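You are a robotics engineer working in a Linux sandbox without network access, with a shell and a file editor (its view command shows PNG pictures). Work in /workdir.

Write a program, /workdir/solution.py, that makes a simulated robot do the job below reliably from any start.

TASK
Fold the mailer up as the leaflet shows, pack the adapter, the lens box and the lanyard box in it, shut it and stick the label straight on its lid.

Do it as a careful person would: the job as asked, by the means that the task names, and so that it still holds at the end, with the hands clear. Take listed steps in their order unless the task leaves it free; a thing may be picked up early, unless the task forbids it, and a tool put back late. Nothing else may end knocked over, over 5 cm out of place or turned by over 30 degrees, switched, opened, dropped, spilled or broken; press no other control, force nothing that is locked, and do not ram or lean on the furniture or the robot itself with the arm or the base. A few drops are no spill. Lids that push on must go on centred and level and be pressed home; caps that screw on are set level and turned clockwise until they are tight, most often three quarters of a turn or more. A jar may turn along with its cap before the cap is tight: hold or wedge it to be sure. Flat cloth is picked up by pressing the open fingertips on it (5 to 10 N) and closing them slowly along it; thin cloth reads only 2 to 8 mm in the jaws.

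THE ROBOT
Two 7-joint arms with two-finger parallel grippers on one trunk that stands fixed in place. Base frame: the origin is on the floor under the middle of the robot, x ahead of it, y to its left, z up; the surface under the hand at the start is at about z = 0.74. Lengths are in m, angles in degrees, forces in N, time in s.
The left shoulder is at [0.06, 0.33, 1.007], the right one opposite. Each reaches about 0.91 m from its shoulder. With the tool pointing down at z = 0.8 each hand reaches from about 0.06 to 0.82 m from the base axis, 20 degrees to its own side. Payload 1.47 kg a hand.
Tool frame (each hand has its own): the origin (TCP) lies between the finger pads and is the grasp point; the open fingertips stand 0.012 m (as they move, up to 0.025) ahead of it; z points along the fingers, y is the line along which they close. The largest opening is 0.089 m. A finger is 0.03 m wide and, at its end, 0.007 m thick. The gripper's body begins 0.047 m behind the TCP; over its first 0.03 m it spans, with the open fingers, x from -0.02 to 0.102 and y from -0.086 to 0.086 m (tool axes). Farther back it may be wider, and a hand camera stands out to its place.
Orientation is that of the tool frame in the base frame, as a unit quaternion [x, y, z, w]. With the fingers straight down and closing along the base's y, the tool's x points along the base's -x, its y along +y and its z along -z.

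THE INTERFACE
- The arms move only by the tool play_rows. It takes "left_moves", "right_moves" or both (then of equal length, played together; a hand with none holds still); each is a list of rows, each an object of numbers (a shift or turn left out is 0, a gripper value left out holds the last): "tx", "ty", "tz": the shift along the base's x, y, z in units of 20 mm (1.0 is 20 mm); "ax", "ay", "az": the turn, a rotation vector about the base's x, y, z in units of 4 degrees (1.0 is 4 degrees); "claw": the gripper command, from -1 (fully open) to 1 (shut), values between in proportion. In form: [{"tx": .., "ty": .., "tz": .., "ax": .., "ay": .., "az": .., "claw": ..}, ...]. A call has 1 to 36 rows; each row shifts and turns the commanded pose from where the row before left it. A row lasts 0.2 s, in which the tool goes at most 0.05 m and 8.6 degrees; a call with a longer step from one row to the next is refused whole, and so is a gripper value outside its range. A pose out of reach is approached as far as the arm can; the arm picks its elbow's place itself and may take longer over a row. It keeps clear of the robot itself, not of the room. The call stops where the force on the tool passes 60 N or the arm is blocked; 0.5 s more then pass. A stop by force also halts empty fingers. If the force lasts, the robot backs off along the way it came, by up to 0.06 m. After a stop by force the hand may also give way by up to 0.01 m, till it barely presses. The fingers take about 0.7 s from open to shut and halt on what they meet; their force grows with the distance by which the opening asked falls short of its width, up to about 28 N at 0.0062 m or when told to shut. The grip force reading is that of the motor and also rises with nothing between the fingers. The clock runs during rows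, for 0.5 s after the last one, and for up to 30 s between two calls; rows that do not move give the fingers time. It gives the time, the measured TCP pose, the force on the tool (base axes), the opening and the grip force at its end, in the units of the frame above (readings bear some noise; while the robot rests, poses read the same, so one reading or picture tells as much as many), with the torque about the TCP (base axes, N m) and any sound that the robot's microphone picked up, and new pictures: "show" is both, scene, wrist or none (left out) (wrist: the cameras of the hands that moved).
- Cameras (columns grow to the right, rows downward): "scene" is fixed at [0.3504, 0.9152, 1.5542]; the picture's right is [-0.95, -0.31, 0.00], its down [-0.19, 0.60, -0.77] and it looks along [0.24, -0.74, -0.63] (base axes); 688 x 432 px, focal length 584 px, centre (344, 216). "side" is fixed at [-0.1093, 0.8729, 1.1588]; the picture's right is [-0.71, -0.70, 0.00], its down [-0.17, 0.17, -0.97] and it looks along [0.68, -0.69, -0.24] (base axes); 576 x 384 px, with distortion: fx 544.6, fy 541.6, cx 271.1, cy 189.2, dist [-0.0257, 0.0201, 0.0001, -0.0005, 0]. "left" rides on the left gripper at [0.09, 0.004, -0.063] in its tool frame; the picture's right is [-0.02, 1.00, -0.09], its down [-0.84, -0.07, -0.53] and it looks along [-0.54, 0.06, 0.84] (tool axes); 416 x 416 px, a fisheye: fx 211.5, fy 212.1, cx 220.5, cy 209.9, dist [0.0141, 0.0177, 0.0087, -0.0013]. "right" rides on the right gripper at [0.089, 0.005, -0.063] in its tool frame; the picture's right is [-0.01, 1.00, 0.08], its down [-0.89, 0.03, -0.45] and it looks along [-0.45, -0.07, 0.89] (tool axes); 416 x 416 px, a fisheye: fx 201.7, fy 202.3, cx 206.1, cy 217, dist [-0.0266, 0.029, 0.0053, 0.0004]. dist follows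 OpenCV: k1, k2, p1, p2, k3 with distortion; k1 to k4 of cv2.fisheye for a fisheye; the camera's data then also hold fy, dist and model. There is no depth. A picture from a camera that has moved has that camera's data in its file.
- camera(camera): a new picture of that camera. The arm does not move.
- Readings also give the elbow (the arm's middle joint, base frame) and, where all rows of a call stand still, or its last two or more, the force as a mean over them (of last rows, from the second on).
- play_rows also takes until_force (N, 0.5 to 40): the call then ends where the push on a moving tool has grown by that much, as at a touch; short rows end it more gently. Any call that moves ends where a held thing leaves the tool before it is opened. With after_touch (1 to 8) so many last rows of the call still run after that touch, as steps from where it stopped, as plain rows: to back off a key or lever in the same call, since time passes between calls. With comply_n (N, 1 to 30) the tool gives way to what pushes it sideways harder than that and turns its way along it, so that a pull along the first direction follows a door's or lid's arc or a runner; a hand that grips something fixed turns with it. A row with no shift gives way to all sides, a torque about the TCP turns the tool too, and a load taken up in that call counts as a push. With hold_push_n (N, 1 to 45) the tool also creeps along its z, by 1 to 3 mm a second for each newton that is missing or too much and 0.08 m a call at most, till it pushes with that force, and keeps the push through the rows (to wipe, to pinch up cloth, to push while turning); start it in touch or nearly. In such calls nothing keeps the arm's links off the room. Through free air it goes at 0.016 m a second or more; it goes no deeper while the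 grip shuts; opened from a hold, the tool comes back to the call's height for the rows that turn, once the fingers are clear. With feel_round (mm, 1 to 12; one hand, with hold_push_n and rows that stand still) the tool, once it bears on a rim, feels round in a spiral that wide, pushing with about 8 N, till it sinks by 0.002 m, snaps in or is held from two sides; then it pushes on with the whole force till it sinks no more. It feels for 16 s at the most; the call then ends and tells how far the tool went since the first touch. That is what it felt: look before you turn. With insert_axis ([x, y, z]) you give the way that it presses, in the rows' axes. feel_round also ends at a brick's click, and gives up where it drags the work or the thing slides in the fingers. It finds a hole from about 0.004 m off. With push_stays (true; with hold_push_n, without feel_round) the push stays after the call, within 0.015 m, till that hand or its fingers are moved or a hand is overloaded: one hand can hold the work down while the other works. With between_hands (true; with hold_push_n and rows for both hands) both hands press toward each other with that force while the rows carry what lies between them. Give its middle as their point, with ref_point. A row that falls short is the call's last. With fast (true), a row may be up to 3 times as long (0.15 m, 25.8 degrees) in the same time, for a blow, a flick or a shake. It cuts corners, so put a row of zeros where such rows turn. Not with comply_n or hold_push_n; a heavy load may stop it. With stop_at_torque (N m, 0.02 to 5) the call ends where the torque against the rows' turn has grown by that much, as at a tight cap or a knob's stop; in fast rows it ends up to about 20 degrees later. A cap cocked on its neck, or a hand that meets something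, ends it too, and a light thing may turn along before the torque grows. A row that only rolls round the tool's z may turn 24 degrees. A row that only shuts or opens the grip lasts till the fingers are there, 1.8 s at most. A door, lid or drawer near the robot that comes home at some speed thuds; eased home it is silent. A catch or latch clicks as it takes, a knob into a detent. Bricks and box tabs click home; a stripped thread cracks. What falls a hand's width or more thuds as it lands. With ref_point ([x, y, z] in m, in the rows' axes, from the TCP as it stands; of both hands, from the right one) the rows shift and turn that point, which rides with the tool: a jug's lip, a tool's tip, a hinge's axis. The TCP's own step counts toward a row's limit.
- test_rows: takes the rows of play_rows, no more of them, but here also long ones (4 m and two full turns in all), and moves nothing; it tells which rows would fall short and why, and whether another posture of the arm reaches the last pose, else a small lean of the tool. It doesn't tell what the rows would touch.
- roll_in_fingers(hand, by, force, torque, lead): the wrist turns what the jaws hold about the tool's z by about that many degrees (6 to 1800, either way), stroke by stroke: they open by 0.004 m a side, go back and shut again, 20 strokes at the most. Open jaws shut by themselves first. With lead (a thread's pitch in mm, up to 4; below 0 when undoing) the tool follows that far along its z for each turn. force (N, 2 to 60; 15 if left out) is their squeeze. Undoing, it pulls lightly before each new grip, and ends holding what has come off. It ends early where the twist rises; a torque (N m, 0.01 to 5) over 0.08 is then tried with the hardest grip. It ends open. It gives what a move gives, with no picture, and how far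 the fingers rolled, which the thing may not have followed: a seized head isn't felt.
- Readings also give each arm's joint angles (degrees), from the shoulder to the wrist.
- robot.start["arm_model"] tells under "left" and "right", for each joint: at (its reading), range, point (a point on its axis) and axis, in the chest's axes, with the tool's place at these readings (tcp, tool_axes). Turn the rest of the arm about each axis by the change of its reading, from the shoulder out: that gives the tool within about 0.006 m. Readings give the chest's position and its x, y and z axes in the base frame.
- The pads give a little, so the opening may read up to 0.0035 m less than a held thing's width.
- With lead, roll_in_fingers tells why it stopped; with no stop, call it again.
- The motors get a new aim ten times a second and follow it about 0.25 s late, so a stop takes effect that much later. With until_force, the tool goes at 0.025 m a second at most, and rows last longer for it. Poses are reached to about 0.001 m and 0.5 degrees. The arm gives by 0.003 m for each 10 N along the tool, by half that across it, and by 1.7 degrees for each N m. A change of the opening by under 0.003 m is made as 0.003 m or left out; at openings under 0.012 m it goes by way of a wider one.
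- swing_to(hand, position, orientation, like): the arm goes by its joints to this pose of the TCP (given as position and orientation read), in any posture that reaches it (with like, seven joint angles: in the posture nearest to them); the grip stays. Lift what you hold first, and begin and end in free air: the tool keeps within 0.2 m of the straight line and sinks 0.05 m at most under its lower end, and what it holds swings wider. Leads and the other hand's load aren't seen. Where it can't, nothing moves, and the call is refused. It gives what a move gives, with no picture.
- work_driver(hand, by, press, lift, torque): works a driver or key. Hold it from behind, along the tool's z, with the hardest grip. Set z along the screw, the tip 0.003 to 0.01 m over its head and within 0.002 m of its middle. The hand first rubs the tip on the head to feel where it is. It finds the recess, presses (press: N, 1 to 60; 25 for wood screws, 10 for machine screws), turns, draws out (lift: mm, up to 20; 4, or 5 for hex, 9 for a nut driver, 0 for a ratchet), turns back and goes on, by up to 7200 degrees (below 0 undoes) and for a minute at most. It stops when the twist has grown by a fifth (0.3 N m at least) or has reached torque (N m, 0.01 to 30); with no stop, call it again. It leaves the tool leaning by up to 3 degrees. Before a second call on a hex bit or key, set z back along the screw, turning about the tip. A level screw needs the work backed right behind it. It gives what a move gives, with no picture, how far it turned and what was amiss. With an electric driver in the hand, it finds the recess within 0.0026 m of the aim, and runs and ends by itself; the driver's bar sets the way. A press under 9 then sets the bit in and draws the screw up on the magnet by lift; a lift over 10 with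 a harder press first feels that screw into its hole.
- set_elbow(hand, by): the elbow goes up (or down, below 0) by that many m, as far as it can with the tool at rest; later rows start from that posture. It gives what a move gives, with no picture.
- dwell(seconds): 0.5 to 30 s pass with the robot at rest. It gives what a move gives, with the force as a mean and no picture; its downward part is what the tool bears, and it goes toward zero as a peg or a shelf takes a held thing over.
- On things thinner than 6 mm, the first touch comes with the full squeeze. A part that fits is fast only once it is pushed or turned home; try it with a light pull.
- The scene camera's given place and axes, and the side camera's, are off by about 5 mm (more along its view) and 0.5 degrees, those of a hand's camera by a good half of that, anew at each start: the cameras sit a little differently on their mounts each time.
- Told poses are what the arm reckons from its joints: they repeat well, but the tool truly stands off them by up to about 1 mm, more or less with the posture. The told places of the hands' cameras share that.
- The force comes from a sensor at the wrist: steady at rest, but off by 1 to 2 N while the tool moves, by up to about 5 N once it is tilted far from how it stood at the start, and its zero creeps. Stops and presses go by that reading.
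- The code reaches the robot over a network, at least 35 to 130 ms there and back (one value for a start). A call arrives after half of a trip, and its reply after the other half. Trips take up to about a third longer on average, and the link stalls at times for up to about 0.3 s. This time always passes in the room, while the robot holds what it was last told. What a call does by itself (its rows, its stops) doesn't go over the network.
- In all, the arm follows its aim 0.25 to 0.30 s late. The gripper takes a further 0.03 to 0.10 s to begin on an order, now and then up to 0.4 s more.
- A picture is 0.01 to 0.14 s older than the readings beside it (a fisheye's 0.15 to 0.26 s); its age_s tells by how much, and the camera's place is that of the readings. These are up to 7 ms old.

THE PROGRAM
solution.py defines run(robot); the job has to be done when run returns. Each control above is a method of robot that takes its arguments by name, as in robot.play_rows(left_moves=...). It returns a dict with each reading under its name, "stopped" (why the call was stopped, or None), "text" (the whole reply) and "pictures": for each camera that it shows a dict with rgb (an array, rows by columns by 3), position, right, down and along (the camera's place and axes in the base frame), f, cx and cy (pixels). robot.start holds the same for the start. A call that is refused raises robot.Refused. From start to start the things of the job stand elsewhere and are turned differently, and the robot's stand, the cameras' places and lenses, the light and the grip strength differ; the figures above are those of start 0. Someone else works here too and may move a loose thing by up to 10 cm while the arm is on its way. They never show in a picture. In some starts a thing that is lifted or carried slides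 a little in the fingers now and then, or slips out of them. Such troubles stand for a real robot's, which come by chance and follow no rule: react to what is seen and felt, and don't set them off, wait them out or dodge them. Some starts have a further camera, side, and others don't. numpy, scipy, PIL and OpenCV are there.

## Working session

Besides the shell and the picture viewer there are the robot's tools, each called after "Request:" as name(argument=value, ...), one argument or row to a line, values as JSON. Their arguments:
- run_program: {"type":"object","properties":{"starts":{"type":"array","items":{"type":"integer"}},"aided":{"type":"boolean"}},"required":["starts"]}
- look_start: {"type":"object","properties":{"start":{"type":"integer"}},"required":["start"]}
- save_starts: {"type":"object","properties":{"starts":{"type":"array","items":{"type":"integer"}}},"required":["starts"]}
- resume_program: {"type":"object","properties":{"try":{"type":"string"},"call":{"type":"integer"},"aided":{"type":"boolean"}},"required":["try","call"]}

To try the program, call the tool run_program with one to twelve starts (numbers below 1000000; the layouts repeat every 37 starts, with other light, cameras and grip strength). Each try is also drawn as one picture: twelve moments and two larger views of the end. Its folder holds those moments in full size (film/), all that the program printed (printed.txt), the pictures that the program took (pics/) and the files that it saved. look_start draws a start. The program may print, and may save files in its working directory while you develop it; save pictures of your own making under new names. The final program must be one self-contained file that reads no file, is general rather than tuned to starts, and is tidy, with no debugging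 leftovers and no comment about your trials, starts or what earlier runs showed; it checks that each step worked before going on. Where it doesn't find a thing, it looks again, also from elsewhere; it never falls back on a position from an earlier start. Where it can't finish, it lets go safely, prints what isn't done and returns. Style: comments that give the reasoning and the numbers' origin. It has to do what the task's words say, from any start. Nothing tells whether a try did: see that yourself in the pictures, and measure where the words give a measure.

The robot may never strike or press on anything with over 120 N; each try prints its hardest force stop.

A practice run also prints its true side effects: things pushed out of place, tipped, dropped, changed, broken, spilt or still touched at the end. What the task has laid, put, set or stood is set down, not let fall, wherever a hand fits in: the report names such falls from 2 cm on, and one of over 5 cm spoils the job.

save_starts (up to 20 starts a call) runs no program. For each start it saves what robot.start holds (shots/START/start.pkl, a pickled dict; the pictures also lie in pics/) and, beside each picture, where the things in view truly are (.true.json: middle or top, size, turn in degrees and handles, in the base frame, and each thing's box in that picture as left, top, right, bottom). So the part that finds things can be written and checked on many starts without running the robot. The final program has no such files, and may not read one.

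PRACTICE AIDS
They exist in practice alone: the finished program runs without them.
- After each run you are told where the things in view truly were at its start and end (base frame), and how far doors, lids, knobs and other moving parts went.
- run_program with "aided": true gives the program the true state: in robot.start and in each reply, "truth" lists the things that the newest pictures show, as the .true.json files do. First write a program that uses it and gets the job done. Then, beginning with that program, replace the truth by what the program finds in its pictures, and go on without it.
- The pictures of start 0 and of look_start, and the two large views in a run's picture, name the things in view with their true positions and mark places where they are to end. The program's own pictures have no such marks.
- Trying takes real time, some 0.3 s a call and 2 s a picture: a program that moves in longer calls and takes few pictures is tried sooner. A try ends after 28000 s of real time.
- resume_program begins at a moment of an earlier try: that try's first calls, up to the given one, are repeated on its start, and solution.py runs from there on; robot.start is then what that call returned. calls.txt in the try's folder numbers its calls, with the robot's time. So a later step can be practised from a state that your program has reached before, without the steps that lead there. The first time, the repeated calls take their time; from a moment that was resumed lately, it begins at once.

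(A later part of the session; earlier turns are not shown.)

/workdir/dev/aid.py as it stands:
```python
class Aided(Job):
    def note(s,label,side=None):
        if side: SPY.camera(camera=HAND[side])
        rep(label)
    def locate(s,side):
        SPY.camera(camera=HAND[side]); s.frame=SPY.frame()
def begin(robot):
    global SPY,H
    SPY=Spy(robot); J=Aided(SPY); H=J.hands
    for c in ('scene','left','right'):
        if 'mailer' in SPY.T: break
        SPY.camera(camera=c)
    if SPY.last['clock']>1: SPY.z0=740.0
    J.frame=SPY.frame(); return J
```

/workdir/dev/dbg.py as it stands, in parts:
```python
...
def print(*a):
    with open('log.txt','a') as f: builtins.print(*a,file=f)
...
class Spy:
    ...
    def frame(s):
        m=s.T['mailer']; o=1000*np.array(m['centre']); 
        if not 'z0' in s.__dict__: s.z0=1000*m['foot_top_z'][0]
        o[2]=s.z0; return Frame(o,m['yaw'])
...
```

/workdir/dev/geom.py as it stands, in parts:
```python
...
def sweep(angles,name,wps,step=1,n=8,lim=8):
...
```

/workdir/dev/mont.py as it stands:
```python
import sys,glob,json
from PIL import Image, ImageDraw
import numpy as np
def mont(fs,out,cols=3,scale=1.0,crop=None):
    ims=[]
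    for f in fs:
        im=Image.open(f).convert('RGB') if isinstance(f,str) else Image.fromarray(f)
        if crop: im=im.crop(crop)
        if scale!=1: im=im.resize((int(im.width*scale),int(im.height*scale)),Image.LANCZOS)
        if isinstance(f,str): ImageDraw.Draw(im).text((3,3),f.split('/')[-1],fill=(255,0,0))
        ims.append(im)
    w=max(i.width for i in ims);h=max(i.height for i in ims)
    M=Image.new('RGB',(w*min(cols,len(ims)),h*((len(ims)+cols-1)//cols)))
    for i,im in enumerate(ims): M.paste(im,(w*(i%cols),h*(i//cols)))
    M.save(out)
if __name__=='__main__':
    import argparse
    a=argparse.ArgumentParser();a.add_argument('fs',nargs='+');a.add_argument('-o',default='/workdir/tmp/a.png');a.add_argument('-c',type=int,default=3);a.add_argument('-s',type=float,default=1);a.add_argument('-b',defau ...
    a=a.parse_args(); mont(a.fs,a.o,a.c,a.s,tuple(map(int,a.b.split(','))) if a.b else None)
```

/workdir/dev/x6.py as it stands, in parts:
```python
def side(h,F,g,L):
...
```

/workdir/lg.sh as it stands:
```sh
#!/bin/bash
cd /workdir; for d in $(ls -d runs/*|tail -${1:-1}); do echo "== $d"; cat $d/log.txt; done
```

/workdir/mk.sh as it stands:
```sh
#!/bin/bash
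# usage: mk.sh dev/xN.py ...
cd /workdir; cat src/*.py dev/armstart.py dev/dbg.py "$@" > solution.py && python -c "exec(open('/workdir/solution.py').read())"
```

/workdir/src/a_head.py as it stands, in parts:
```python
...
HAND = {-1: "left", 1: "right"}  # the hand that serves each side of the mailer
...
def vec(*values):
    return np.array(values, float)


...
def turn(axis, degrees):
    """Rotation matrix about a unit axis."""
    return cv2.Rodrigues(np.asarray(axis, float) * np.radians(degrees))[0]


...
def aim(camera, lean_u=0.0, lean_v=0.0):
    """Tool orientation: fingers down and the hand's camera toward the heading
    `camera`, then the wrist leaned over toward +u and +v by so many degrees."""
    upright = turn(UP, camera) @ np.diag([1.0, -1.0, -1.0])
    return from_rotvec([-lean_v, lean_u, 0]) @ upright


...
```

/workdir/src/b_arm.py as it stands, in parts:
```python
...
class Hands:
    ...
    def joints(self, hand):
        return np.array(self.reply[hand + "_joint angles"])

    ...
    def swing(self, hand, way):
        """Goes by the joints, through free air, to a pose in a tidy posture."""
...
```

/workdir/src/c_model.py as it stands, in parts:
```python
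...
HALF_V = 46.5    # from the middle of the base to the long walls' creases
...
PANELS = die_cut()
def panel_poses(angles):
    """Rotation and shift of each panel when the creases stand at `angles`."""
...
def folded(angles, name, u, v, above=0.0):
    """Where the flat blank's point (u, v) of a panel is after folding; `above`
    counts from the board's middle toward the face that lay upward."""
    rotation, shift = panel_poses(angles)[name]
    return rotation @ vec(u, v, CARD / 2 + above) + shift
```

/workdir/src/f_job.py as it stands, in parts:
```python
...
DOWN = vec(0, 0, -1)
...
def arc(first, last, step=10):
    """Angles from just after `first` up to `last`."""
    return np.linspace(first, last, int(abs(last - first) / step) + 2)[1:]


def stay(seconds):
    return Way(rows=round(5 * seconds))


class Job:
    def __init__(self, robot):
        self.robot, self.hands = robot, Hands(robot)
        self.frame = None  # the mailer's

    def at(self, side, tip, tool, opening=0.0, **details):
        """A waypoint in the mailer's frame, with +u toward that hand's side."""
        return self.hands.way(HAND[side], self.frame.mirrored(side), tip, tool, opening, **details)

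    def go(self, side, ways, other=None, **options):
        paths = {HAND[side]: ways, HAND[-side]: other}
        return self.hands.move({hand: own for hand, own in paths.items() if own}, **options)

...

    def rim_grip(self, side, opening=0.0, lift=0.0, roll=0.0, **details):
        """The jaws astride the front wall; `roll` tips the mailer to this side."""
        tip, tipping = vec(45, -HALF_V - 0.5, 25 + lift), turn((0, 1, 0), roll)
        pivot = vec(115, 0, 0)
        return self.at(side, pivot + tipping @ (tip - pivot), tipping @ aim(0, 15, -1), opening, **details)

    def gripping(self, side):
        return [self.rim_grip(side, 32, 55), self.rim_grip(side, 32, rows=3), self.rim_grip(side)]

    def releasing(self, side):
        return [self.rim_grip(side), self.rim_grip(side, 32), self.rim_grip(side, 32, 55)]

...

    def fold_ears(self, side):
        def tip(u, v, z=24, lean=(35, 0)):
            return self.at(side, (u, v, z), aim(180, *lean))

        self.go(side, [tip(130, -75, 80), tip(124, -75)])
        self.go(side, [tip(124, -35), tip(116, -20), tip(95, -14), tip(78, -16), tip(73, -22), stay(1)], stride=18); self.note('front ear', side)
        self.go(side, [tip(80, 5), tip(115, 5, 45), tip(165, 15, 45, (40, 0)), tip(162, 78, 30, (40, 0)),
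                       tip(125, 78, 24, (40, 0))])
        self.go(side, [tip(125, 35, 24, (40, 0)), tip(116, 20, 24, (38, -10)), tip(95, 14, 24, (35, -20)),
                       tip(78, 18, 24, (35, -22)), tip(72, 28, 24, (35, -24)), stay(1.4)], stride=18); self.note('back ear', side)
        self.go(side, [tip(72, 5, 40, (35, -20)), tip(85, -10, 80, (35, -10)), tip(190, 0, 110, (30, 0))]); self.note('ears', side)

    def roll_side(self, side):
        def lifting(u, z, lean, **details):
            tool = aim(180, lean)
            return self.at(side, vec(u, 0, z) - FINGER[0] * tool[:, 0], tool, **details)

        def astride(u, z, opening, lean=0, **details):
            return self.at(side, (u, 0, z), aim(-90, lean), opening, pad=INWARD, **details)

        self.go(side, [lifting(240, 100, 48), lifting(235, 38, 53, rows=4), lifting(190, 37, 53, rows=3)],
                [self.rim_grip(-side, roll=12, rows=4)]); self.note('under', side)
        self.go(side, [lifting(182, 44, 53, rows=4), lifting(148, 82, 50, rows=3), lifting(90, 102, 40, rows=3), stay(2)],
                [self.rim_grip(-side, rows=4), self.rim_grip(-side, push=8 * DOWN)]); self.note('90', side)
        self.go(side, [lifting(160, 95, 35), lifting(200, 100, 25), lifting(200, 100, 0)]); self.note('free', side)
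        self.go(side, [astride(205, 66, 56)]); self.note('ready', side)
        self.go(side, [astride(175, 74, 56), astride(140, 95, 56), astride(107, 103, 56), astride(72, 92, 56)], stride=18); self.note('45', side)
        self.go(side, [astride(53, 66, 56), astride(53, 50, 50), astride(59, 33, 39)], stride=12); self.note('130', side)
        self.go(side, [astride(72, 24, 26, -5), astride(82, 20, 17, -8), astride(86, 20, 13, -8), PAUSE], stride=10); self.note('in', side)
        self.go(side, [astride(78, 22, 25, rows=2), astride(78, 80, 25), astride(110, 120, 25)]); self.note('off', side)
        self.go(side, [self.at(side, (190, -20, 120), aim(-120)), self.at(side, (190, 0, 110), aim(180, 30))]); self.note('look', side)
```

View /workdir/tmp/a.png

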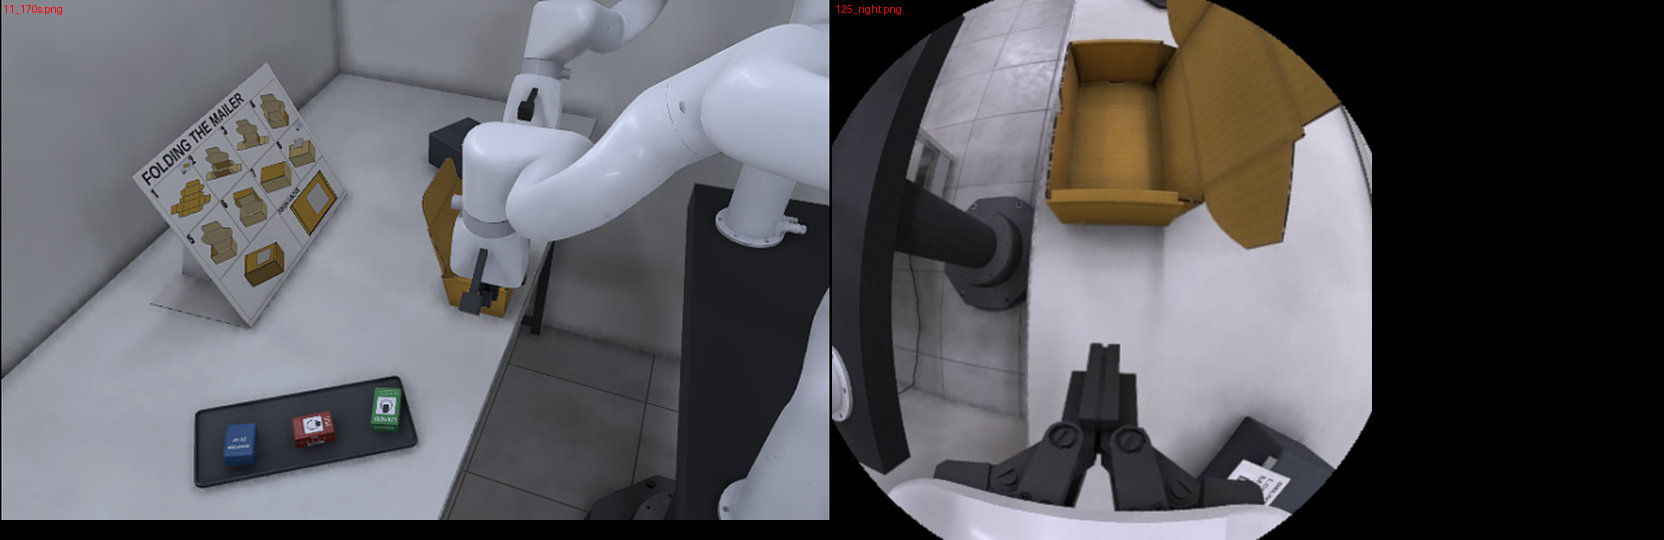

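```bash
cd /workdir && cat > dev/t.py <<'E'
exec(open('/workdir/dev/geom.py').read())
def T(u,v,z=24,lean=(35,0),h=180): return ((u,v,z),aim(h,*lean),0)
for B in (82,):
    A={'front':88,'back':B,'right back ear':-11,'right front ear':80}
    print('old',B)
    sweep(A,'right back ear',[T(80,5),T(115,5,45),T(165,15,45,(40,0)),T(164,40,39,(40,0)),T(163,60,34,(40,0)),T(162,78,30,(40,0)),T(125,78,24,(40,0)),T(125,68,24,(40,0)),T(125,58,24,(40,0)),T(125,35,24,(40,0)),T(116,20,24,(38,-10)),T(95,14,24,(35,-20)),T(78,18,24,(35,-22)),T(72,28,24,(35,-24))],lim=20,n=3,step=2)
E
python dev/t.py; sed -n 44,52p runs/021_start0/calls.txt | cut -c1-200; ls runs/021_start0/pics | grep png | tr '\n' ' '
```

```text
old 82
(80, 5, 24) right back ear -11 | finger-/right front ear 0, link+/right wing 0, body/right wing 0, finger+/right front ear 11, finger+/base 13, finger-/base 13, finger+/right outer 13, finger-/right outer 13, link-/right front ear 13, finger+/table 15, finger-/table 15, body/lid 18
(115, 5, 45) right back ear -11 | body/right wing 6, finger-/right front ear 11, link+/right wing 15, finger+/right front ear 15
(165, 15, 45) right back ear -11 | 
(164, 40, 39) right back ear -11 | 
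(163, 60, 34) right back ear -11 | 
(162, 78, 30) right back ear -11 | 
(125, 78, 24) right back ear -11 | finger-/right back ear 4, finger+/table 14, finger-/table 14, cam/right wing 15, finger+/right back ear 16, cam/lid 17
(125, 68, 24) right back ear -1 | finger-/right back ear 1, finger+/right back ear 13, cam/right wing 14, finger+/table 14, finger-/table 14, cam/lid 17, finger-/right outer 18
(125, 58, 24) right back ear 17 | finger-/right back ear 1, finger+/right back ear 12, finger-/right outer 12, cam/right wing 14, finger+/table 14, finger-/table 14, finger+/right outer 15, cam/lid 17
(125, 35, 24) right back ear 47 | finger-/right back ear 1, finger+/right back ear 5, finger+/right outer 12, finger-/right outer 12, finger+/table 14, finger-/table 14, cam/right wing 19, finger+/right top 19, finger-/right top 19
(116, 20, 24) right back ear 73 | finger-/right back ear 1, finger+/right back ear 3, finger-/right outer 11, finger+/right outer 12, body/right wing 13, finger-/table 14, finger+/table 15, finger-/right front ear 17
(95, 14, 24) right back ear 105 | finger-/right front ear 0, finger+/right back ear 1, finger-/right back ear 1, finger-/right outer 11, finger+/right front ear 13, finger+/right outer 13, link-/right front ear 13, finger-/table 13, finger+/table 16, finger-/base 16, link+/right wing 18, finger+/base 18, body/right wing 19
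(78, 18, 24) right back ear 133 | finger+/right back ear 1, finger-/right front ear 1, finger-/right back ear 4, link-/right front ear 5, body/front 9, finger-/base 11, body/right front ear 11, finger-/right outer 11, link-/front 12, finger+/base 13, finger+/right outer 13, finger-/table 13, finger+/right front ear 14, link+/right wing 14, body/right wing 15, finger+/table 16, link+/right front ear 18
(72, 28, 24) right back ear 151 | finger+/right back ear 1, link-/right front ear 1, body/front 3, body/right front ear 3, finger-/right back ear 5, link+/right wing 6, link-/front 6, body/right wing 7, finger-/right front ear 8, finger-/base 10, finger+/back 12, finger+/base 13, finger-/table 13, finger-/right outer 14, finger+/table 16, finger+/right outer 16, finger-/back 17, body/lid 19
44 76.1 s play_rows
45 79.3 s play_rows
46 79.4 s camera
47 81.8 s play_rows
48 85.6 s play_rows
49 85.6 s camera
50 87.6 s play_rows
51 87.6 s camera
52 90.2 s play_rows
000_left.png 000_right.png 000_scene.png 000_side.png 003_right.png 006_right.png 008_right.png 010_right.png 011_right.png 016_left.png 019_left.png 022_left.png 025_left.png 027_left.png 030_left.png 032_left.png 035_left.png 037_left.png 040_left.png 045_left.png 049_left.png 050_left.png 052_left.png 056_left.png 060_left.png 062_left.png 064_left.png 067_left.png 069_left.png 072_left.png 074_left.png 076_left.png 080_left.png 082_left.png 085_left.png 090_right.png 093_right.png 096_right.png 100_right.png 102_right.png 105_right.png 107_right.png 109_right.png 112_right.png 114_right.png 116_right.png 118_right.png 121_right.png 123_right.png 125_right.png 
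```

```bash
cd /workdir && python dev/mont.py runs/021_start0/pics/056_left.png runs/021_start0/pics/060_left.png runs/021_start0/pics/100_right.png runs/021_start0/film/05_79s.png runs/021_start0/film/09_136s.png runs/021_start0/film/06_95s.png -c 3 -s 1
```

```text
(no output)
```

View /workdir/tmp/a.png

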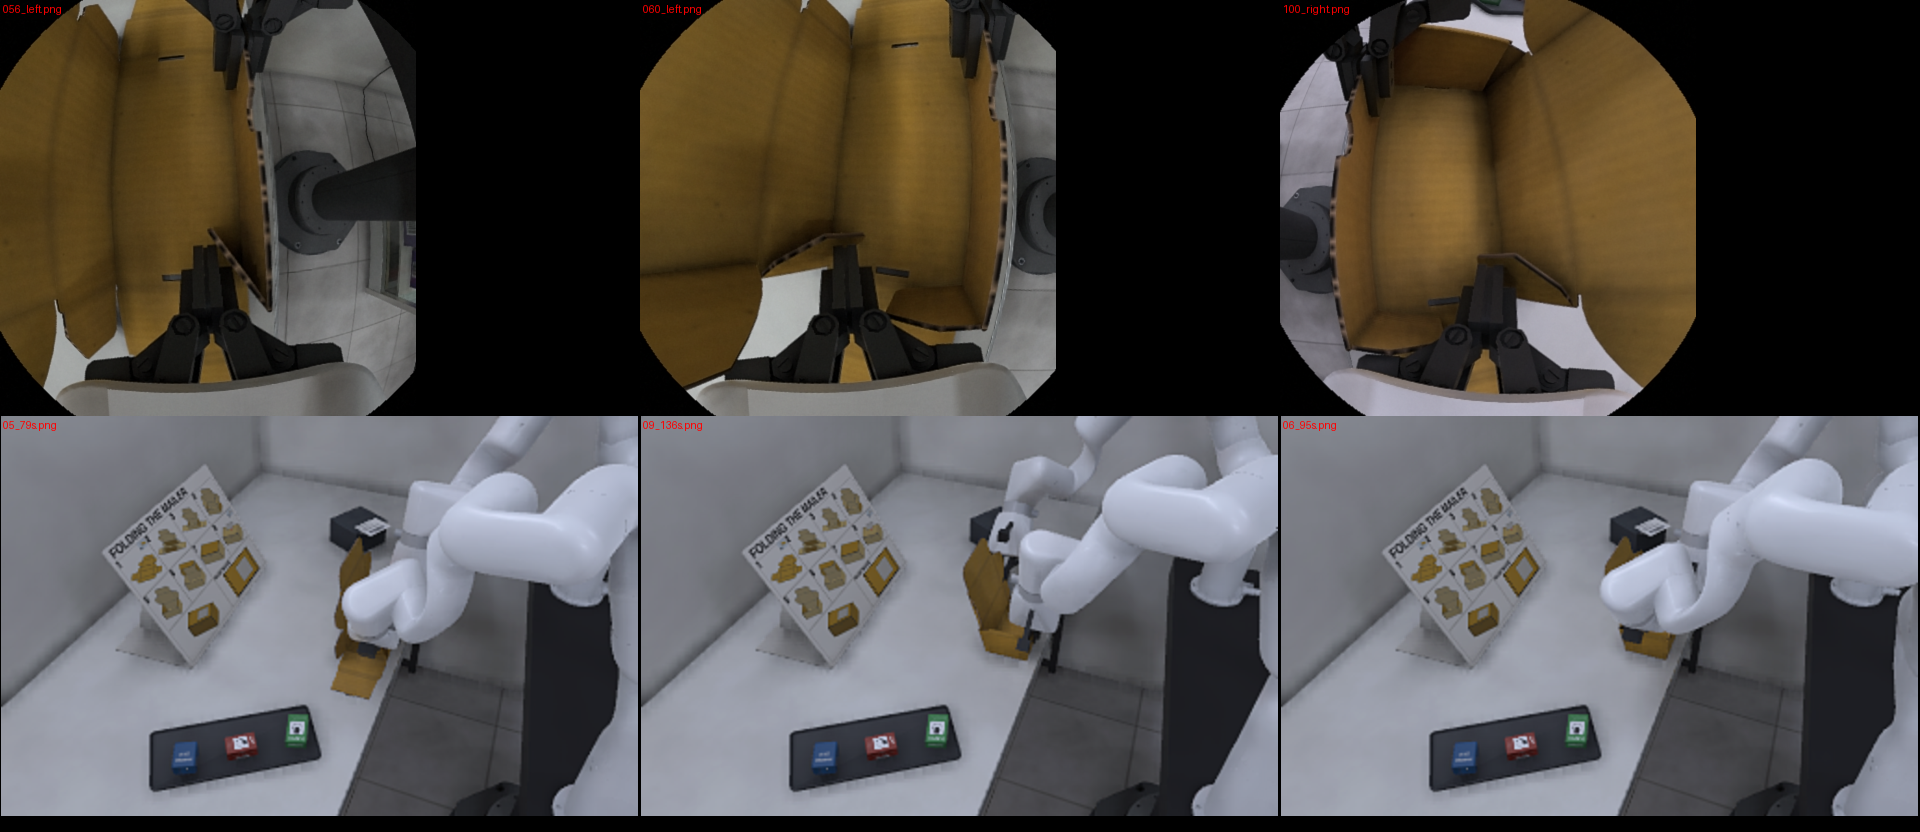

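```bash
cd /workdir
cat > dev/t.py <<'E'
exec(open('/workdir/dev/geom.py').read())
exec(open('/workdir/dev/armstart.py').read())
PANELS['right wing']=PANELS['right wing']._replace(outline=np.array([(82.3,107.5,1.4),(108,112,1.4),(131,130,1.4),(131,188,1.4),(82.3,188,1.4)]))
def T(u,v,z=24,lean=(35,0),h=180): return ((u,v,z),aim(h,*lean),0)
for B in (80,88):
    A={'front':88,'back':B,'right back ear':-11,'right front ear':-20}
    print('B',B)
    A=sweep(A,'right front ear',[T(130,-88,80),T(122,-88),T(122,-35),T(114,-21),T(95,-16),T(78,-18),T(74,-23)],lim=14,n=3,step=2)
    A['right front ear']=80
    sweep(A,'right back ear',[T(95,-16),T(120,-16),T(160,0,30,(55,0)),T(160,50,30,(55,0)),T(160,85,30,(55,0)),T(124,85,24,(55,0)),T(124,68,24,(55,0)),T(124,50,24,(55,0)),T(124,35,24,(55,0)),T(116,20,24,(50,-10)),T(95,15,24,(40,-20)),T(79,18,26,(35,-20)),T(75,23,26,(35,-21))],lim=14,n=3,step=2)
E
python dev/t.py | sed 's/finger[-+]\/\(table\|base\|right outer\|right top\) [0-9]*,\? \?//g'
```

```text
B 80
(130, -88, 80) right front ear -20 | 
(122, -88, 24) right front ear -20 | finger+/right front ear 12
(122, -35, 24) right front ear 48 | finger+/right front ear 0, finger-/right front ear 5, 
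(114, -21, 24) right front ear 74 | finger+/right front ear 1, finger-/right front ear 3, 
(95, -16, 24) right front ear 112 | finger-/right front ear 1, finger+/right front ear 4, 
(78, -18, 24) right front ear 140 | finger-/right front ear 1, finger+/right front ear 6, 
(74, -23, 24) right front ear 156 | finger-/right front ear 1, finger+/right front ear 10, link-/front 10, finger-/front 11, link-/right front ear 11, 
(95, -16, 24) right back ear -11 | finger+/right front ear 0, finger-/right front ear 0, 
(120, -16, 24) right back ear -11 | finger+/right front ear 9, finger-/right front ear 11, 
(160, 0, 30) right back ear -11 | 
(160, 50, 30) right back ear -11 | 
(160, 85, 30) right back ear -11 | 
(124, 85, 24) right back ear -11 | finger-/right back ear 10, cam/right wing 13
(124, 68, 24) right back ear 1 | finger-/right back ear 1, cam/right wing 12, finger+/right back ear 13
(124, 50, 24) right back ear 29 | finger-/right back ear 1, finger+/right back ear 9, cam/right wing 12
(124, 35, 24) right back ear 47 | finger-/right back ear 1, finger+/right back ear 5, 
(116, 20, 24) right back ear 71 | finger-/right back ear 1, finger+/right back ear 3, 
(95, 15, 24) right back ear 105 | finger-/right front ear 1, finger+/right back ear 1, finger-/right back ear 2, finger+/right front ear 14
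(79, 18, 26) right back ear 131 | finger+/right back ear 1, finger-/right front ear 3, finger-/right back ear 4, link-/right front ear 8, body/front 13, link+/right wing 13, body/right wing 14, link-/front 14
(75, 23, 26) right back ear 141 | finger+/right back ear 1, finger-/right back ear 5, link-/right front ear 7, finger-/right front ear 7, body/front 9, link-/front 9, body/right wing 9, link+/right wing 10, body/right front ear 10, 
B 88
(130, -88, 80) right front ear -20 | 
(122, -88, 24) right front ear -20 | finger+/right front ear 12
(122, -35, 24) right front ear 48 | finger+/right front ear 0, finger-/right front ear 5, 
(114, -21, 24) right front ear 74 | finger+/right front ear 1, finger-/right front ear 3, 
(95, -16, 24) right front ear 112 | finger-/right front ear 1, finger+/right front ear 4, link+/right wing 13, body/right wing 13
(78, -18, 24) right front ear 140 | finger-/right front ear 1, finger+/right front ear 6, 
(74, -23, 24) right front ear 156 | finger-/right front ear 1, finger+/right front ear 10, link-/front 10, finger-/front 11, link-/right front ear 11, 
(95, -16, 24) right back ear -11 | finger+/right front ear 0, finger-/right front ear 0, link+/right wing 13, body/right wing 13
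(120, -16, 24) right back ear -11 | finger+/right front ear 9, finger-/right front ear 11, 
(160, 0, 30) right back ear -11 | 
(160, 50, 30) right back ear -11 | 
(160, 85, 30) right back ear -11 | 
(124, 85, 24) right back ear -11 | 
(124, 68, 24) right back ear -7 | finger-/right back ear 1, cam/right wing 12, finger+/right back ear 14
(124, 50, 24) right back ear 21 | finger-/right back ear 1, finger+/right back ear 10, cam/right wing 10, 
(124, 35, 24) right back ear 41 | finger-/right back ear 1, finger+/right back ear 6, cam/right wing 10, 
(116, 20, 24) right back ear 69 | finger-/right back ear 1, finger+/right back ear 4, 
(95, 15, 24) right back ear 107 | finger-/right front ear 1, finger+/right back ear 1, finger-/right back ear 2, link+/right wing 7, body/right wing 8, finger+/right front ear 14
(79, 18, 26) right back ear 137 | finger+/right back ear 2, link+/right wing 2, body/right wing 2, finger-/right front ear 3, finger-/right back ear 5, link-/right front ear 8, body/front 13, link-/front 14
(75, 23, 26) right back ear 147 | body/right wing 0, link+/right wing 0, finger+/right back ear 1, finger-/right back ear 6, link-/right front ear 7, finger-/right front ear 7, body/front 9, link-/front 9, body/right front ear 10, 
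```

```bash
cd /workdir && cat > dev/t.py <<'E'
exec(open('/workdir/dev/geom.py').read())
exec(open('/workdir/dev/armstart.py').read())
PANELS['right wing']=PANELS['right wing']._replace(outline=np.array([(82.3,107.5,1.4),(108,112,1.4),(131,130,1.4),(131,188,1.4),(82.3,188,1.4)]))
def T(u,v,z=24,lean=(35,0),h=180): return ((u,v,z),aim(h,*lean),0)
l=(42,-22)
for B in (80,88):
    A={'front':88,'back':B,'right back ear':-15,'right front ear':80}
    print('B',B)
    sweep(A,'right back ear',[T(120,-16),T(160,0,32,l,190),T(160,50,32,l,190),T(160,92,32,l,190),T(126,92,30,l,190),T(126,68,30,l,190),T(126,50,30,l,190),T(124,35,30,l,190),T(116,22,28,l,190),T(95,15,26,l),T(79,17,26,l),T(75,22,26,l)],lim=25,n=3,step=2)
E
python dev/t.py | sed 's/finger[-+]\/\(table\|base\|right outer\|right top\|right inner\) [0-9]*,\? \?//g' | cut -c1-260
```

```text
B 80
(120, -16, 24) right back ear -15 | finger+/right front ear 9, finger-/right front ear 11, 
(160, 0, 32) right back ear -15 | 
(160, 50, 32) right back ear -15 | finger+/right back ear 21, finger-/right back ear 25
(160, 92, 32) right back ear -15 | cam/right wing 24, finger-/right back ear 25
(126, 92, 30) right back ear -15 | finger-/right back ear 6, finger+/right back ear 18, cam/right wing 19, body/right wing 22, finger-/right wing 22, finger+/right wing 22, link-/right back ear 22, link-/right wing 23, link+/right wing 24
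(126, 68, 30) right back ear 17 | finger-/right back ear 1, finger+/right back ear 12, finger+/right wing 15, link+/right wing 17, link-/right back ear 20, body/right wing 22, finger-/right wing 22, finger-/back 25
(126, 50, 30) right back ear 39 | finger-/right back ear 1, finger+/right back ear 8, finger+/right wing 20, link+/right wing 21, body/right wing 22, link-/right back ear 25, finger+/back 25
(124, 35, 30) right back ear 55 | finger-/right back ear 1, finger+/right back ear 4, body/right wing 23, 
(116, 22, 28) right back ear 73 | finger-/right back ear 1, finger+/right back ear 2, finger-/right front ear 16, finger+/right front ear 24, 
(95, 15, 26) right back ear 103 | finger+/right back ear 1, finger-/right front ear 1, finger-/right back ear 1, finger+/right front ear 14, link-/right front ear 16, link+/right wing 22, body/right wing 24
(79, 17, 26) right back ear 127 | finger+/right back ear 0, finger-/right front ear 1, finger-/right back ear 3, link-/right front ear 6, finger+/right front ear 13, body/front 14, body/right front ear 15, link+/right wing 16, body/right wing 17, link-/front 1
(75, 22, 26) right back ear 137 | finger+/right back ear 1, finger-/right back ear 4, finger-/right front ear 5, link-/right front ear 6, body/front 10, link+/right wing 10, body/right front ear 11, body/right wing 12, link-/front 14, finger+/right front ear 1
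B 88
(120, -16, 24) right back ear -15 | finger+/right front ear 9, finger-/right front ear 11, body/right wing 16, link+/right wing 24
(160, 0, 32) right back ear -15 | 
(160, 50, 32) right back ear -15 | finger+/right back ear 19, finger-/right back ear 21, 
(160, 92, 32) right back ear -15 | cam/right wing 11, 
(126, 92, 30) right back ear -15 | cam/right wing 3, finger-/right back ear 10, cam/lid 19, link-/right back ear 21, body/right wing 22, finger+/right back ear 23, cam/tuck 25
(126, 68, 30) right back ear 7 | finger-/right back ear 1, finger+/right back ear 13, finger+/right wing 18, link-/right back ear 20, link+/right wing 20, finger-/right wing 20, body/right wing 22, cam/right wing 22, link-/right wing 23
(126, 50, 30) right back ear 33 | finger-/right back ear 1, finger+/right back ear 10, finger+/right wing 17, link+/right wing 17, body/right wing 22, link-/right back ear 24, finger+/back 25, finger-/back 25, finger-/right wing 25
(124, 35, 30) right back ear 49 | finger-/right back ear 1, finger+/right back ear 4, body/right wing 20, finger+/right wing 21, link+/right wing 22, finger+/back 25
(116, 22, 28) right back ear 71 | finger-/right back ear 1, finger+/right back ear 3, body/right wing 16, finger-/right front ear 16, link+/right wing 22, finger+/right front ear 24, 
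(95, 15, 26) right back ear 105 | finger+/right back ear 1, finger-/right front ear 1, finger-/right back ear 2, link+/right wing 11, body/right wing 11, finger+/right front ear 14, link-/right front ear 16, 
(79, 17, 26) right back ear 133 | finger-/right front ear 1, finger+/right back ear 1, finger-/right back ear 5, link+/right wing 5, body/right wing 6, link-/right front ear 6, finger+/right front ear 13, body/front 14, body/right front ear 15, link-/front 18,
(75, 22, 26) right back ear 143 | link+/right wing 0, body/right wing 0, finger+/right back ear 1, finger-/right front ear 5, finger-/right back ear 5, link-/right front ear 6, body/front 10, body/right front ear 11, link-/front 14, finger+/back 15, finger+/ri
```

```bash
cd /workdir && python - <<'E'
import re
s=open('src/f_job.py').read()
a=s.index("    def fold_ears"); b=s.index("    def roll_side")
s=s[:a]+'''    def fold_ears(self, side):
        front, behind, back = aim(180, 35), aim(205, 50, -15), aim(180, 42, -22)

        def tips(tool, *places):
            return [self.at(side, (u, v, 27), tool) for u, v in places]

        self.go(side, [self.at(side, (130, -88, 80), front)] + tips(front, (122, -88)))
        self.go(side, tips(front, (122, -35), (114, -21), (95, -16), (79, -18), (76, -22)) + [stay(1)], stride=18); self.note('front ear', side)
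        self.go(side, tips(front, (95, -16), (125, -16)) + tips(behind, (160, 0), (160, 92), (124, 92)))
        self.go(side, tips(behind, (122, 35), (114, 22)) + tips(back, (95, 15), (79, 17), (75, 22)) + [stay(1.4)], stride=18); self.note('back ear', side)
        self.go(side, tips(back, (85, 10), (125, 8)) + [self.at(side, (190, 0, 110), aim(180, 30))]); self.note('ears', side)

'''+s[b:]
s=s.replace('''    def rim_grip(self, side, opening=0.0, lift=0.0, roll=0.0, **details):
        """The jaws astride the front wall; `roll` tips the mailer to this side."""
        tip, tipping = vec(45, -HALF_V - 0.5, 25 + lift), turn((0, 1, 0), roll)
        pivot = vec(115, 0, 0)
        return self.at(side, pivot + tipping @ (tip - pivot), tipping @ aim(0, 15, -1), opening, **details)
''','''    def rim_grip(self, side, opening=0.0, lift=0.0, roll=0.0, **details):
        """The jaws astride the front wall; `roll` tips the mailer to this side."""
        u, z, lean = (30, 38, 2) if self.packed else (45, 25, 15)
        tip, tipping = vec(u, -HALF_V - 0.5, z + lift), turn((0, 1, 0), roll)
        pivot = vec(115, 0, 0)
        return self.at(side, pivot + tipping @ (tip - pivot), tipping @ aim(0, lean, -1), opening, **details)
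''').replace("        self.frame = None  # the mailer's\n","        self.frame = None  # the mailer's\n        self.angles = {}  # of its creases\n        self.packed = []\n")
s+='''
    def fold_wing(self, side):
        hinge = folded(self.angles, "lid", 82.3, 160)

        def jaws(u, v, opening=45, **details):
            return self.at(side, hinge + (u, v, 0), aim(180, 75), opening, pad=vec(0, 1, 0), **details)

        self.go(side, [jaws(100, 60), jaws(85, 80), jaws(30, 80)]); self.note('behind', side)
        self.go(side, [jaws(32, 45), jaws(28, 26), jaws(12, 15), jaws(-10, 12), jaws(-28, 8, 36), jaws(-36, 1.5, 18)], stride=12); self.note('swept', side)
        self.go(side, [stay(3)]); self.note('held', side)
        self.go(side, [jaws(-30, 10, 40), jaws(0, 15), jaws(40, 15), jaws(100, 0)], stride=25); self.note('wing', side)

    def crease_tuck(self, side):
        def pinch(lid, tuck, opening=0.0, u=62, **details):
            angles = dict(self.angles, lid=lid, tuck=tuck)
            tool = panel_poses(angles)["tuck"][0] @ np.array([[0, 0, -1], [1, 0, 0], [0, -1, 0]])
            return self.at(side, folded(angles, "tuck", u, 226), tool, opening, **details)

        lid, tuck = self.angles["lid"], self.angles["tuck"]
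        self.go(side, [pinch(lid, tuck, 45, 130), pinch(lid, tuck, 45, rows=3), pinch(lid, tuck)]); self.note('pinched', side)
        self.angles["back"] = 90
        self.go(side, [pinch(angle / 6, angle) for angle in arc(0, 95, 8)]); self.note('tuck', side)
        self.go(side, [pinch(angle, 95) for angle in arc(16, 25, 8)] + [stay(2)]); self.note('tuck', side)
        self.go(side, [pinch(angle, 120 - angle) for angle in arc(25, 55, 5)] + [stay(2)]); self.note('lid', side)
        self.go(side, [pinch(40, 60, rows=4), pinch(40, 60, 25), pinch(40, 60, 25, 150)]); self.note('off', side)
'''
open('src/f_job.py','w').write(s)
s=open('dev/aid.py').read()
s=s.replace("s.frame=SPY.frame()\n","s.frame=SPY.frame(); s.angles=SPY.angles()\n",1)
open('dev/aid.py','w').write(s)
E
cat > dev/x8.py <<'E'
def run(robot):
    J=begin(robot); J.locate(-1)
    for s in (-1,1):
        J.go(-s,J.gripping(-s)+[J.rim_grip(-s,push=6*DOWN)]); J.locate(s)
        J.fold_ears(s); J.roll_side(s)
        J.go(-s,J.releasing(-s)+[J.at(-s,(190,-40,120),aim(0,10))])
        if s<0:
            H.swing('right',J.at(1,(190,0,110),aim(180,30))); H.swing('left',J.at(-1,(150,-50,120),aim(0,15))); J.locate(1)
    J.note('end',1); J.packed=[1]
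    for s in (1,-1):
        J.locate(s); J.go(-s,J.gripping(-s)+[J.rim_grip(-s,push=8*DOWN)]); J.locate(s)
        J.fold_wing(s); print(H.joints(HAND[s]))
        J.go(-s,J.releasing(-s)+[J.at(-s,(60,-70,120),aim(0,10)),J.at(-s,(190,-70,120),aim(0,10))])
        if s>0:
            J.go(1,[J.at(1,(220,-40,130),aim(180,30))])
            H.swing('left',J.at(-1,(190,0,110),aim(180,30))); H.swing('right',J.at(1,(190,-70,120),aim(0,15))); J.go(1,[J.at(1,(50,-70,110),aim(0,5))])
    J.locate(-1); J.crease_tuck(-1); print(H.joints('left'))
E
./mk.sh dev/aid.py dev/x8.py
```

```text
(no output)
```

Request:
resume_program(
  try="021_start0",
  call=40,
  aided=true,
)

```text
start 0: the program ran to its end; ended at 237 s after 102 calls; force stops 0; side effects: wo box flap is still touched; picture: runs/022_start0/film.png
truly, at the start (base frame, m): mailer middle [0.585, -0.047, 0.741], turned -89.0 degrees; adapter middle [0.747, 0.438, 0.756], turned 23.0 degrees; mailer inside top [0.589, -0.047, 0.743], turned -89.0 degrees; lens box middle [0.664, 0.383, 0.754], turned 123.0 degrees; lanyard box middle [0.58, 0.317, 0.752], turned 15.0 degrees; label middle [0.601, -0.356, 0.815], turned -122.0 degrees; mailer front wall middle [0.509, -0.048, 0.741], turned to 0.0 degrees (shut 90.0, open 0.0); mailer right outer wall middle [0.586, -0.169, 0.741], turned to -0.0 degrees (shut 90.0, open 0.0); mailer right front ear middle [0.512, -0.158, 0.741], turned to -0.0 degrees (shut 90.0, open 0.0); mailer back wall middle [0.66, -0.045, 0.741], turned to -0.0 degrees (shut 90.0, open 0.0); mailer right wall top middle [0.587, -0.201, 0.741], turned to -0.0 degrees (shut 90.0, open 0.0); mailer right back ear middle [0.66, -0.155, 0.741], turned to 0.0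 degrees (shut 90.0, open 0.0); mailer right inner wall middle [0.587, -0.233, 0.741], turned to -0.0 degrees (shut 90.0, open 0.0); mailer left front ear middle [0.509, 0.062, 0.741], turned to -0.0 degrees (shut 90.0, open 0.0); mailer left outer wall middle [0.583, 0.076, 0.741], turned to -0.0 degrees (shut 90.0, open 0.0); mailer lid middle [0.734, -0.044, 0.741], turned to -0.0 degrees (shut 90.0, open 0.0)
truly, at the end (base frame, m): mailer middle [0.606, -0.013, 0.787], turned -114.0 degrees; adapter middle [0.747, 0.438, 0.756], turned 23.0 degrees; mailer inside top [0.605, -0.012, 0.791], turned -114.0 degrees; lens box middle [0.664, 0.383, 0.754], turned 123.0 degrees; lanyard box middle [0.58, 0.317, 0.752], turned 15.0 degrees; label middle [0.603, -0.355, 0.815], turned -123.0 degrees; mailer left lid wing middle [0.565, 0.117, 0.859], turned to 17.8 degrees (shut 90.0, open 0.0); mailer tuck flap middle [0.463, 0.05, 0.88], turned to 6.8 degrees (shut 90.0, open 0.0); mailer lid middle [0.525, 0.023, 0.865], turned to 5.8 degrees (shut 90.0, open 0.0); mailer right inner wall middle [0.515, -0.168, 0.791], turned to -0.5 degrees (shut 90.0, open 0.0); mailer right wall top middle [0.543, -0.153, 0.787], turned to 39.5 degrees (shut 90.0, open 0.0); mailer right lid wing middle [0.483, -0.069, 0.857], turned to 22.4 degrees (shut 90.0, open 0.0); mailer left back ear middle [0.626, 0.089, 0.827], turned to 57.2 degrees (shut 90.0, open 0.0); mailer right back ear middle [0.546, -0.092, 0.825], turned to 69.6 degrees (shut 90.0, open 0.0); mailer right outer wall middle [0.557, -0.125, 0.787], turned to -0.7 degrees (shut 90.0, open 0.0); mailer back wall middle [0.59, -0.005, 0.843], turned to 80.5 degrees (shut 90.0, open 0.0)
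truly, parts that move: mailer front wall turns from 90 (shut) to 0 (open) degrees: 0 at the start, 0 to 151.2 on the way, 88.7 at the end; mailer right outer wall turns from 90 (shut) to 0 (open) degrees: -0 at the start, -0.7 to 10.4 on the way, -0.7 at the end; mailer right front ear turns from 90 (shut) to 0 (open) degrees: -0 at the start, -45.1 to 143.6 on the way, 75.9 at the end; mailer back wall turns from 90 (shut) to 0 (open) degrees: -0 at the start, -0 to 149.5 on the way, 80.5 at the end; mailer right wall top turns from 90 (shut) to 0 (open) degrees: -0 at the start, -0.3 to 39.8 on the way, 39.5 at the end; mailer right back ear turns from 90 (shut) to 0 (open) degrees: 0 at the start, -30.4 to 131.6 on the way, 69.6 at the end; mailer right inner wall turns from 90 (shut) to 0 (open) degrees: -0 at the start, -0.6 to 2.9 on the way, -0.5 at the end; mailer left front ear turns from 90 (shut) to 0 (open) degrees: -0 at the start, -45.1 to 144.8 on the way, 60.8 at the end
```

```bash
cd /workdir && ./lg.sh | cut -c1-250
```

```text
== runs/022_start0
6 79.3 front ear L [-76 -22  27] w0 [-0.4  0.4  0.6] R [ 43 -47  25] w3 [ 0.3 -0.5  5.4] M[0.506, -0.027, 0.741] y-92.0 t0 B=82 F=89 LBE=-11 LFE=145 LLW=1 RFE=-20
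9 86.5 back ear L [-76  20  27] w0 [-1.1 -0.5  0.2] R [ 44 -47  25] w3 [ 0.7 -0.1  5.6] M[0.507, -0.028, 0.741] y-93.0 t0 B=79 F=89 LBE=131 LFE=77 LIW=1 LLW=1 LWT=1 RFE=-20
11 88.3 ears L [-190    0  110] w0 [-0.2 -0.1 -0.1] R [ 43 -47  25] w3 [-0.6 -0.7  6.2] M[0.506, -0.027, 0.741] y-92.0 t0 B=78 F=89 LIW=1 LLW=1 LWT=1 RBE=-11 RFE=-20
13 91.0 under L [-202   -1   25] w0 [-0.3 -0.3  0.4] R [ 47 -47  40] w3 [-0.4 -0.2 -0.1] M[0.507, -0.031, 0.766] y-92.0 t12 B=78 F=89 LIW=1 LWT=1 RBE=-10 RFE=-20 ROW=8 RWT=2
15 95.6 90 L [-103   -2   94] w0 [ 0.1 -0.3  0.2] R [ 43 -47  25] w3 [-0.8  0.8  6.3] M[0.508, -0.029, 0.741] y-92.0 t0 B=78 F=88 LBE=70 LFE=62 LLW=1 LWT=39 RFE=-20
17 97.7 free L [-218   -1  100] w0 [-0.2 -0.  -0.8] R [ 43 -47  25] w3 [-1.3  0.4  6.3] M[0.508, -0.029, 0.741] y-92.0 t0 B=78 F=88 LLW=1 LWT=39 RBE=-10 RFE=-20 RWT=1
19 100.7 ready L [-234   -1   67] w56 [0.3 0.3 0.2] R [ 43 -48  25] w3 [-0.6  0.5  6.3] M[0.508, -0.029, 0.741] y-92.0 t0 B=78 F=89 LWT=39 RBE=-10 RFE=-20 RLW=1 RWT=1
21 103.4 45 L [-101   -2   93] w56 [-0.2 -0.3  0.3] R [ 43 -48  25] w3 [-0.8  0.2  6.4] M[0.508, -0.029, 0.741] y-92.0 t0 B=78 F=89 LBE=70 LFE=62 LLW=1 RBE=-10 RFE=-20
23 105.4 130 L [-79  -2  34] w39 [-0.   0.1  0.3] R [ 43 -48  25] w3 [-0.8  0.2  6. ] M[0.508, -0.029, 0.741] y-92.0 t0 B=77 F=89 LBE=67 LFE=60 LLW=1 LWT=39 RFE=-20
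25 107.1 in L [-93  -1  22] w13 [0.1 0.2 0.1] R [ 43 -48  25] w3 [-0.9 -0.   6.4] M[0.508, -0.029, 0.741] y-92.0 t0 B=77 F=89 LBE=64 LFE=60 LLW=1 LWT=39 RFE=-20
27 108.9 off L [-124   -2  121] w25 [-0.4 -0.2  0.6] R [ 43 -48  25] w3 [-0.7  0.5  6.4] M[0.508, -0.029, 0.741] y-92.0 t0 B=77 F=89 LBE=57 LFE=61 LLW=1 RBE=-10 RFE=-20 RWT=1
29 112.0 look L [-191   -1  111] w0 [ 0.  -0.4  0.4] R [ 43 -48  25] w3 [-0.4 -0.3  7.4] M[0.508, -0.029, 0.741] y-92.0 t0 B=77 F=89 LLW=1 LWT=39 RBE=-10 RFE=-20 RWT=1
38 134.1 front ear L [-45 -47  24] w3 [-0.8 -0.2  5.6] R [ 78 -22  27] w0 [ 1.1  0.1 -0.6] M[0.507, -0.028, 0.741] y-92.0 t0 F=89 LBE=57 LFE=61 RBE=-10 RFE=144 RIW=1 RLW=1 RWT=1
41 142.3 back ear L [-45 -47  24] w3 [ 0.3 -0.6  5. ] R [76 22 27] w0 [ 0.8 -0.8  0.1] M[0.507, -0.029, 0.741] y-92.0 t0 B=80 F=89 LBE=57 LFE=61 RBE=132 RFE=80 RLW=1 RWT=1
43 144.1 ears L [-45 -47  24] w3 [ 0.4 -0.9  5.6] R [190   0 110] w0 [-0.3 -0.   0.2] M[0.507, -0.029, 0.741] y-92.0 t0 B=79 F=89 LBE=57 LFE=61 LLW=1 LWT=39 RIW=1 RLW=1
45 146.8 under L [-49 -48  39] w3 [ 0.  -0.1  0.2] R [202  -1  25] w0 [ 0.2 -0.6  0.1] M[0.508, -0.026, 0.766] y-92.0 t12 B=79 F=89 LBE=57 LFE=61 LOW=7 LWT=39 RIW=1 RWT=1
47 151.4 90 L [-45 -48  24] w3 [0.7 0.8 6.3] R [102  -1  93] w0 [ 0.4 -0.4  0. ] M[0.508, -0.029, 0.741] y-92.0 t0 B=79 F=88 LBE=57 LFE=61 LOW=1 RBE=71 RFE=64 RLW=1
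49 153.6 free L [-45 -48  24] w3 [0.7 0.2 6.7] R [216  -1 101] w0 [-0.1 -0.3  0. ] M[0.508, -0.029, 0.741] y-92.0 t0 B=79 F=88 LBE=57 LFE=61 LLW=1 LOW=1 LWT=39 RLW=1 RWT=40
51 156.5 ready L [-45 -48  24] w3 [0.5 0.5 6.2] R [233  -1  68] w56 [ 0.1 -0.2  0.1] M[0.508, -0.029, 0.741] y-92.0 t0 B=79 F=88 LBE=57 LFE=61 LLW=1 LOW=1 LWT=39 RWT=40
53 159.1 45 L [-45 -48  24] w3 [0.4 0.1 6. ] R [101  -1  93] w56 [0.1 0.1 0.3] M[0.508, -0.029, 0.741] y-92.0 t0 B=79 F=88 LBE=57 LFE=61 LOW=1 RBE=71 RFE=64 RLW=1
55 161.2 130 L [-45 -48  24] w3 [-0.2 -0.5  7.4] R [78  3 39] w41 [1.5 3.6 7. ] M[0.507, -0.029, 0.741] y-92.0 t0 B=76 F=89 LBE=57 LFE=61 RBE=70 RFE=88 RLW=1 RWT=40
57 162.8 in L [-45 -47  24] w3 [-1.2 -1.7  7.9] R [92  1 22] w27 [-0.1  0.3  1.1] M[0.506, -0.029, 0.741] y-92.0 t0 F=89 LBE=57 LFE=61 RBE=70 RFE=83 RLW=1 RWT=40
59 165.2 off L [-45 -48  24] w3 [ 0.5 -0.6  7. ] R [122  -1 121] w25 [-0.2 -0.4 -0.1] M[0.507, -0.029, 0.741] y-92.0 t0 B=76 F=89 LBE=57 LFE=61 LWT=39 RBE=70 RFE=76 RLW=1
61 168.3 look L [-45 -48  24] w3 [ 0.2 -0.8  7.1] R [190  -1 111] w0 [ 0.  -0.4  0. ] M[0.507, -0.029, 0.741] y-92.0 t0 B=76 F=89 LBE=57 LFE=61 LWT=39 RLW=1 RWT=40
63 170.7 end L [-190  -40  121] w0 [ 0.2 -0.5  0.4] R [190  -1 111] w0 [ 0.2 -0.3  0. ] M[0.507, -0.029, 0.741] y-92.0 t0 LFE=61 LLW=1 LWT=39 RBE=70 RFE=76 RLW=1 RWT=40
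68 176.9 behind L [-30 -48  38] w3 [-1.7 -1.   8.8] R [113 133 112] w45 [ 0.3 -0.5 -0.3] M[0.508, -0.028, 0.741] y-92.0 t0 B=75 F=88 LBE=57 LFE=61 LWT=39 RBE=70 RFE=76 RLW=1
70 179.9 swept L [-30 -48  38] w3 [-2.8 -0.4  8.7] R [ 50  65 112] w18 [ 2.7 -0.7  1.3] M[0.509, -0.027, 0.741] y-91.0 t0 B=93 F=88 LBE=57 LFE=61 LLW=1 lid=3 RBE=70 RLW=45
72 183.6 held L [-29 -48  38] w3 [-3.3 -0.9  8.8] R [ 49  67 112] w18 [ 2.1 -0.4  0.2] M[0.508, -0.027, 0.741] y-92.0 t0 B=93 F=88 LBE=57 LFE=61 LLW=1 lid=3 RBE=70 RLW=44
74 186.6 wing L [-30 -48  38] w3 [-1.6 -0.4  8.6] R [183  52 112] w46 [ 0.4 -0.5 -0.4] M[0.508, -0.028, 0.741] y-92.0 t0 B=84 F=88 LBE=57 LFE=61 LLW=1 lid=2 RFE=76 RLW=23
[ -72.8   64.7   67.   117.5   20.3   50.5 -117.5]
84 209.2 behind L [-114  116  115] w45 [-0.2 -0.7  0.5] R [ 31 -48  38] w3 [ 0.2 -0.8  8.3] M[0.509, -0.029, 0.741] y-92.0 t0 B=83 F=88 LBE=57 LFE=61 LLW=1 lid=1 RBE=70 RFE=76 RLW=22
86 212.3 swept L [-53  52 115] w18 [-4.6  0.8  2.7] R [ 31 -48  38] w3 [ 2.6 -1.3  9. ] M[0.509, -0.03, 0.743] y-92.0 t2 B=93 F=91 LBE=57 LLW=36 lid=10 RBE=70 RFE=76 RLW=22 tuck=-1
88 215.9 held L [-52  52 116] w18 [-4.2  0.9  2.9] R [ 31 -48  38] w3 [ 3.3 -1.7  9.3] M[0.509, -0.03, 0.743] y-92.0 t2 B=93 F=91 LBE=57 LLW=37 lid=10 RBE=70 RFE=76 RLW=22 tuck=-1
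90 219.0 wing L [-183   37  114] w45 [-0.2 -0.8  0.5] R [ 31 -47  38] w3 [-0.9 -1.   6.4] M[0.508, -0.028, 0.741] y-92.0 t0 B=84 F=89 LLW=18 LWT=39 lid=1 RBE=70 RFE=76 RLW=22
[ -12.2   33.5    4.1  112.2   71.4   82.1 -145.6]
94 225.5 pinched L [-61  62 180] w3 [-0.3 -1.   0.6] R [191 -68 120] w0 [ 0.  -0.4  0.1] M[0.508, -0.027, 0.741] y-92.0 t0 B=84 LBE=57 LLW=18 lid=1 RFE=76 RLW=22 RWT=40 tuck=-1
  [95] play_rows: ['left hand out of reach, approached as far as the arm can: row 22 (row 22: joint 2, 7 at its end (1 is at the shoulder); short by 0.003 m and 3.0 degrees)']
96 232.2 tuck L [ -62 -184  143] w3 [-0.4 -0.9  0.1] R [ 190 -245  120] w0 [-0.3 -0.4  0. ] M[0.685, -0.034, 0.836] y-92.0 t93 B=81 LBE=57 LFE=61 LLW=18 LWT=39 lid=6 RLW=22 tuck=8
  [97] play_rows: ['left hand out of reach, approached as far as the arm can: row 1 (row 1: joint 2, 7 at its end (1 is at the shoulder); short by 0.006 m and 4.0 degrees)']
98 233.1 tuck L [ -62 -185  143] w3 [-0.5 -0.6  0.2] R [ 189 -244  120] w0 [ 0.  -0.4  0.1] M[0.684, -0.035, 0.839] y-92.0 t94 B=81 LBE=57 LFE=61 LLW=18 LWT=39 lid=6 RLW=22 tuck=8
  [99] play_rows: ['left hand out of reach, approached as far as the arm can: row 6 (row 6: joint 2, 7 at its end (1 is at the shoulder); short by 0.008 m and 1.0 degrees)']
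100 234.9 lid L [ -60 -184  125] w3 [-0.4 -0.8  0. ] R [ 191 -216  120] w0 [-0.3 -0.3  0.1] M[0.656, -0.032, 0.817] y-92.0 t94 B=81 LBE=57 LFE=61 LLW=18 LWT=39 lid=6 RLW=22 tuck=8
102 237.4 off L [ -75 -162  152] w25 [-0.  -0.9  0.5] R [255 -76 120] w0 [-0.1 -0.5  0.3] M[0.606, -0.013, 0.787] y-114.0 t79 B=80 LBE=57 LLW=18 lid=6 RBE=70 RLW=22 RWT=40 tuck=7
[ -85.4  111.3   78.1  130.1  -31.    46.5 -160.8]
```

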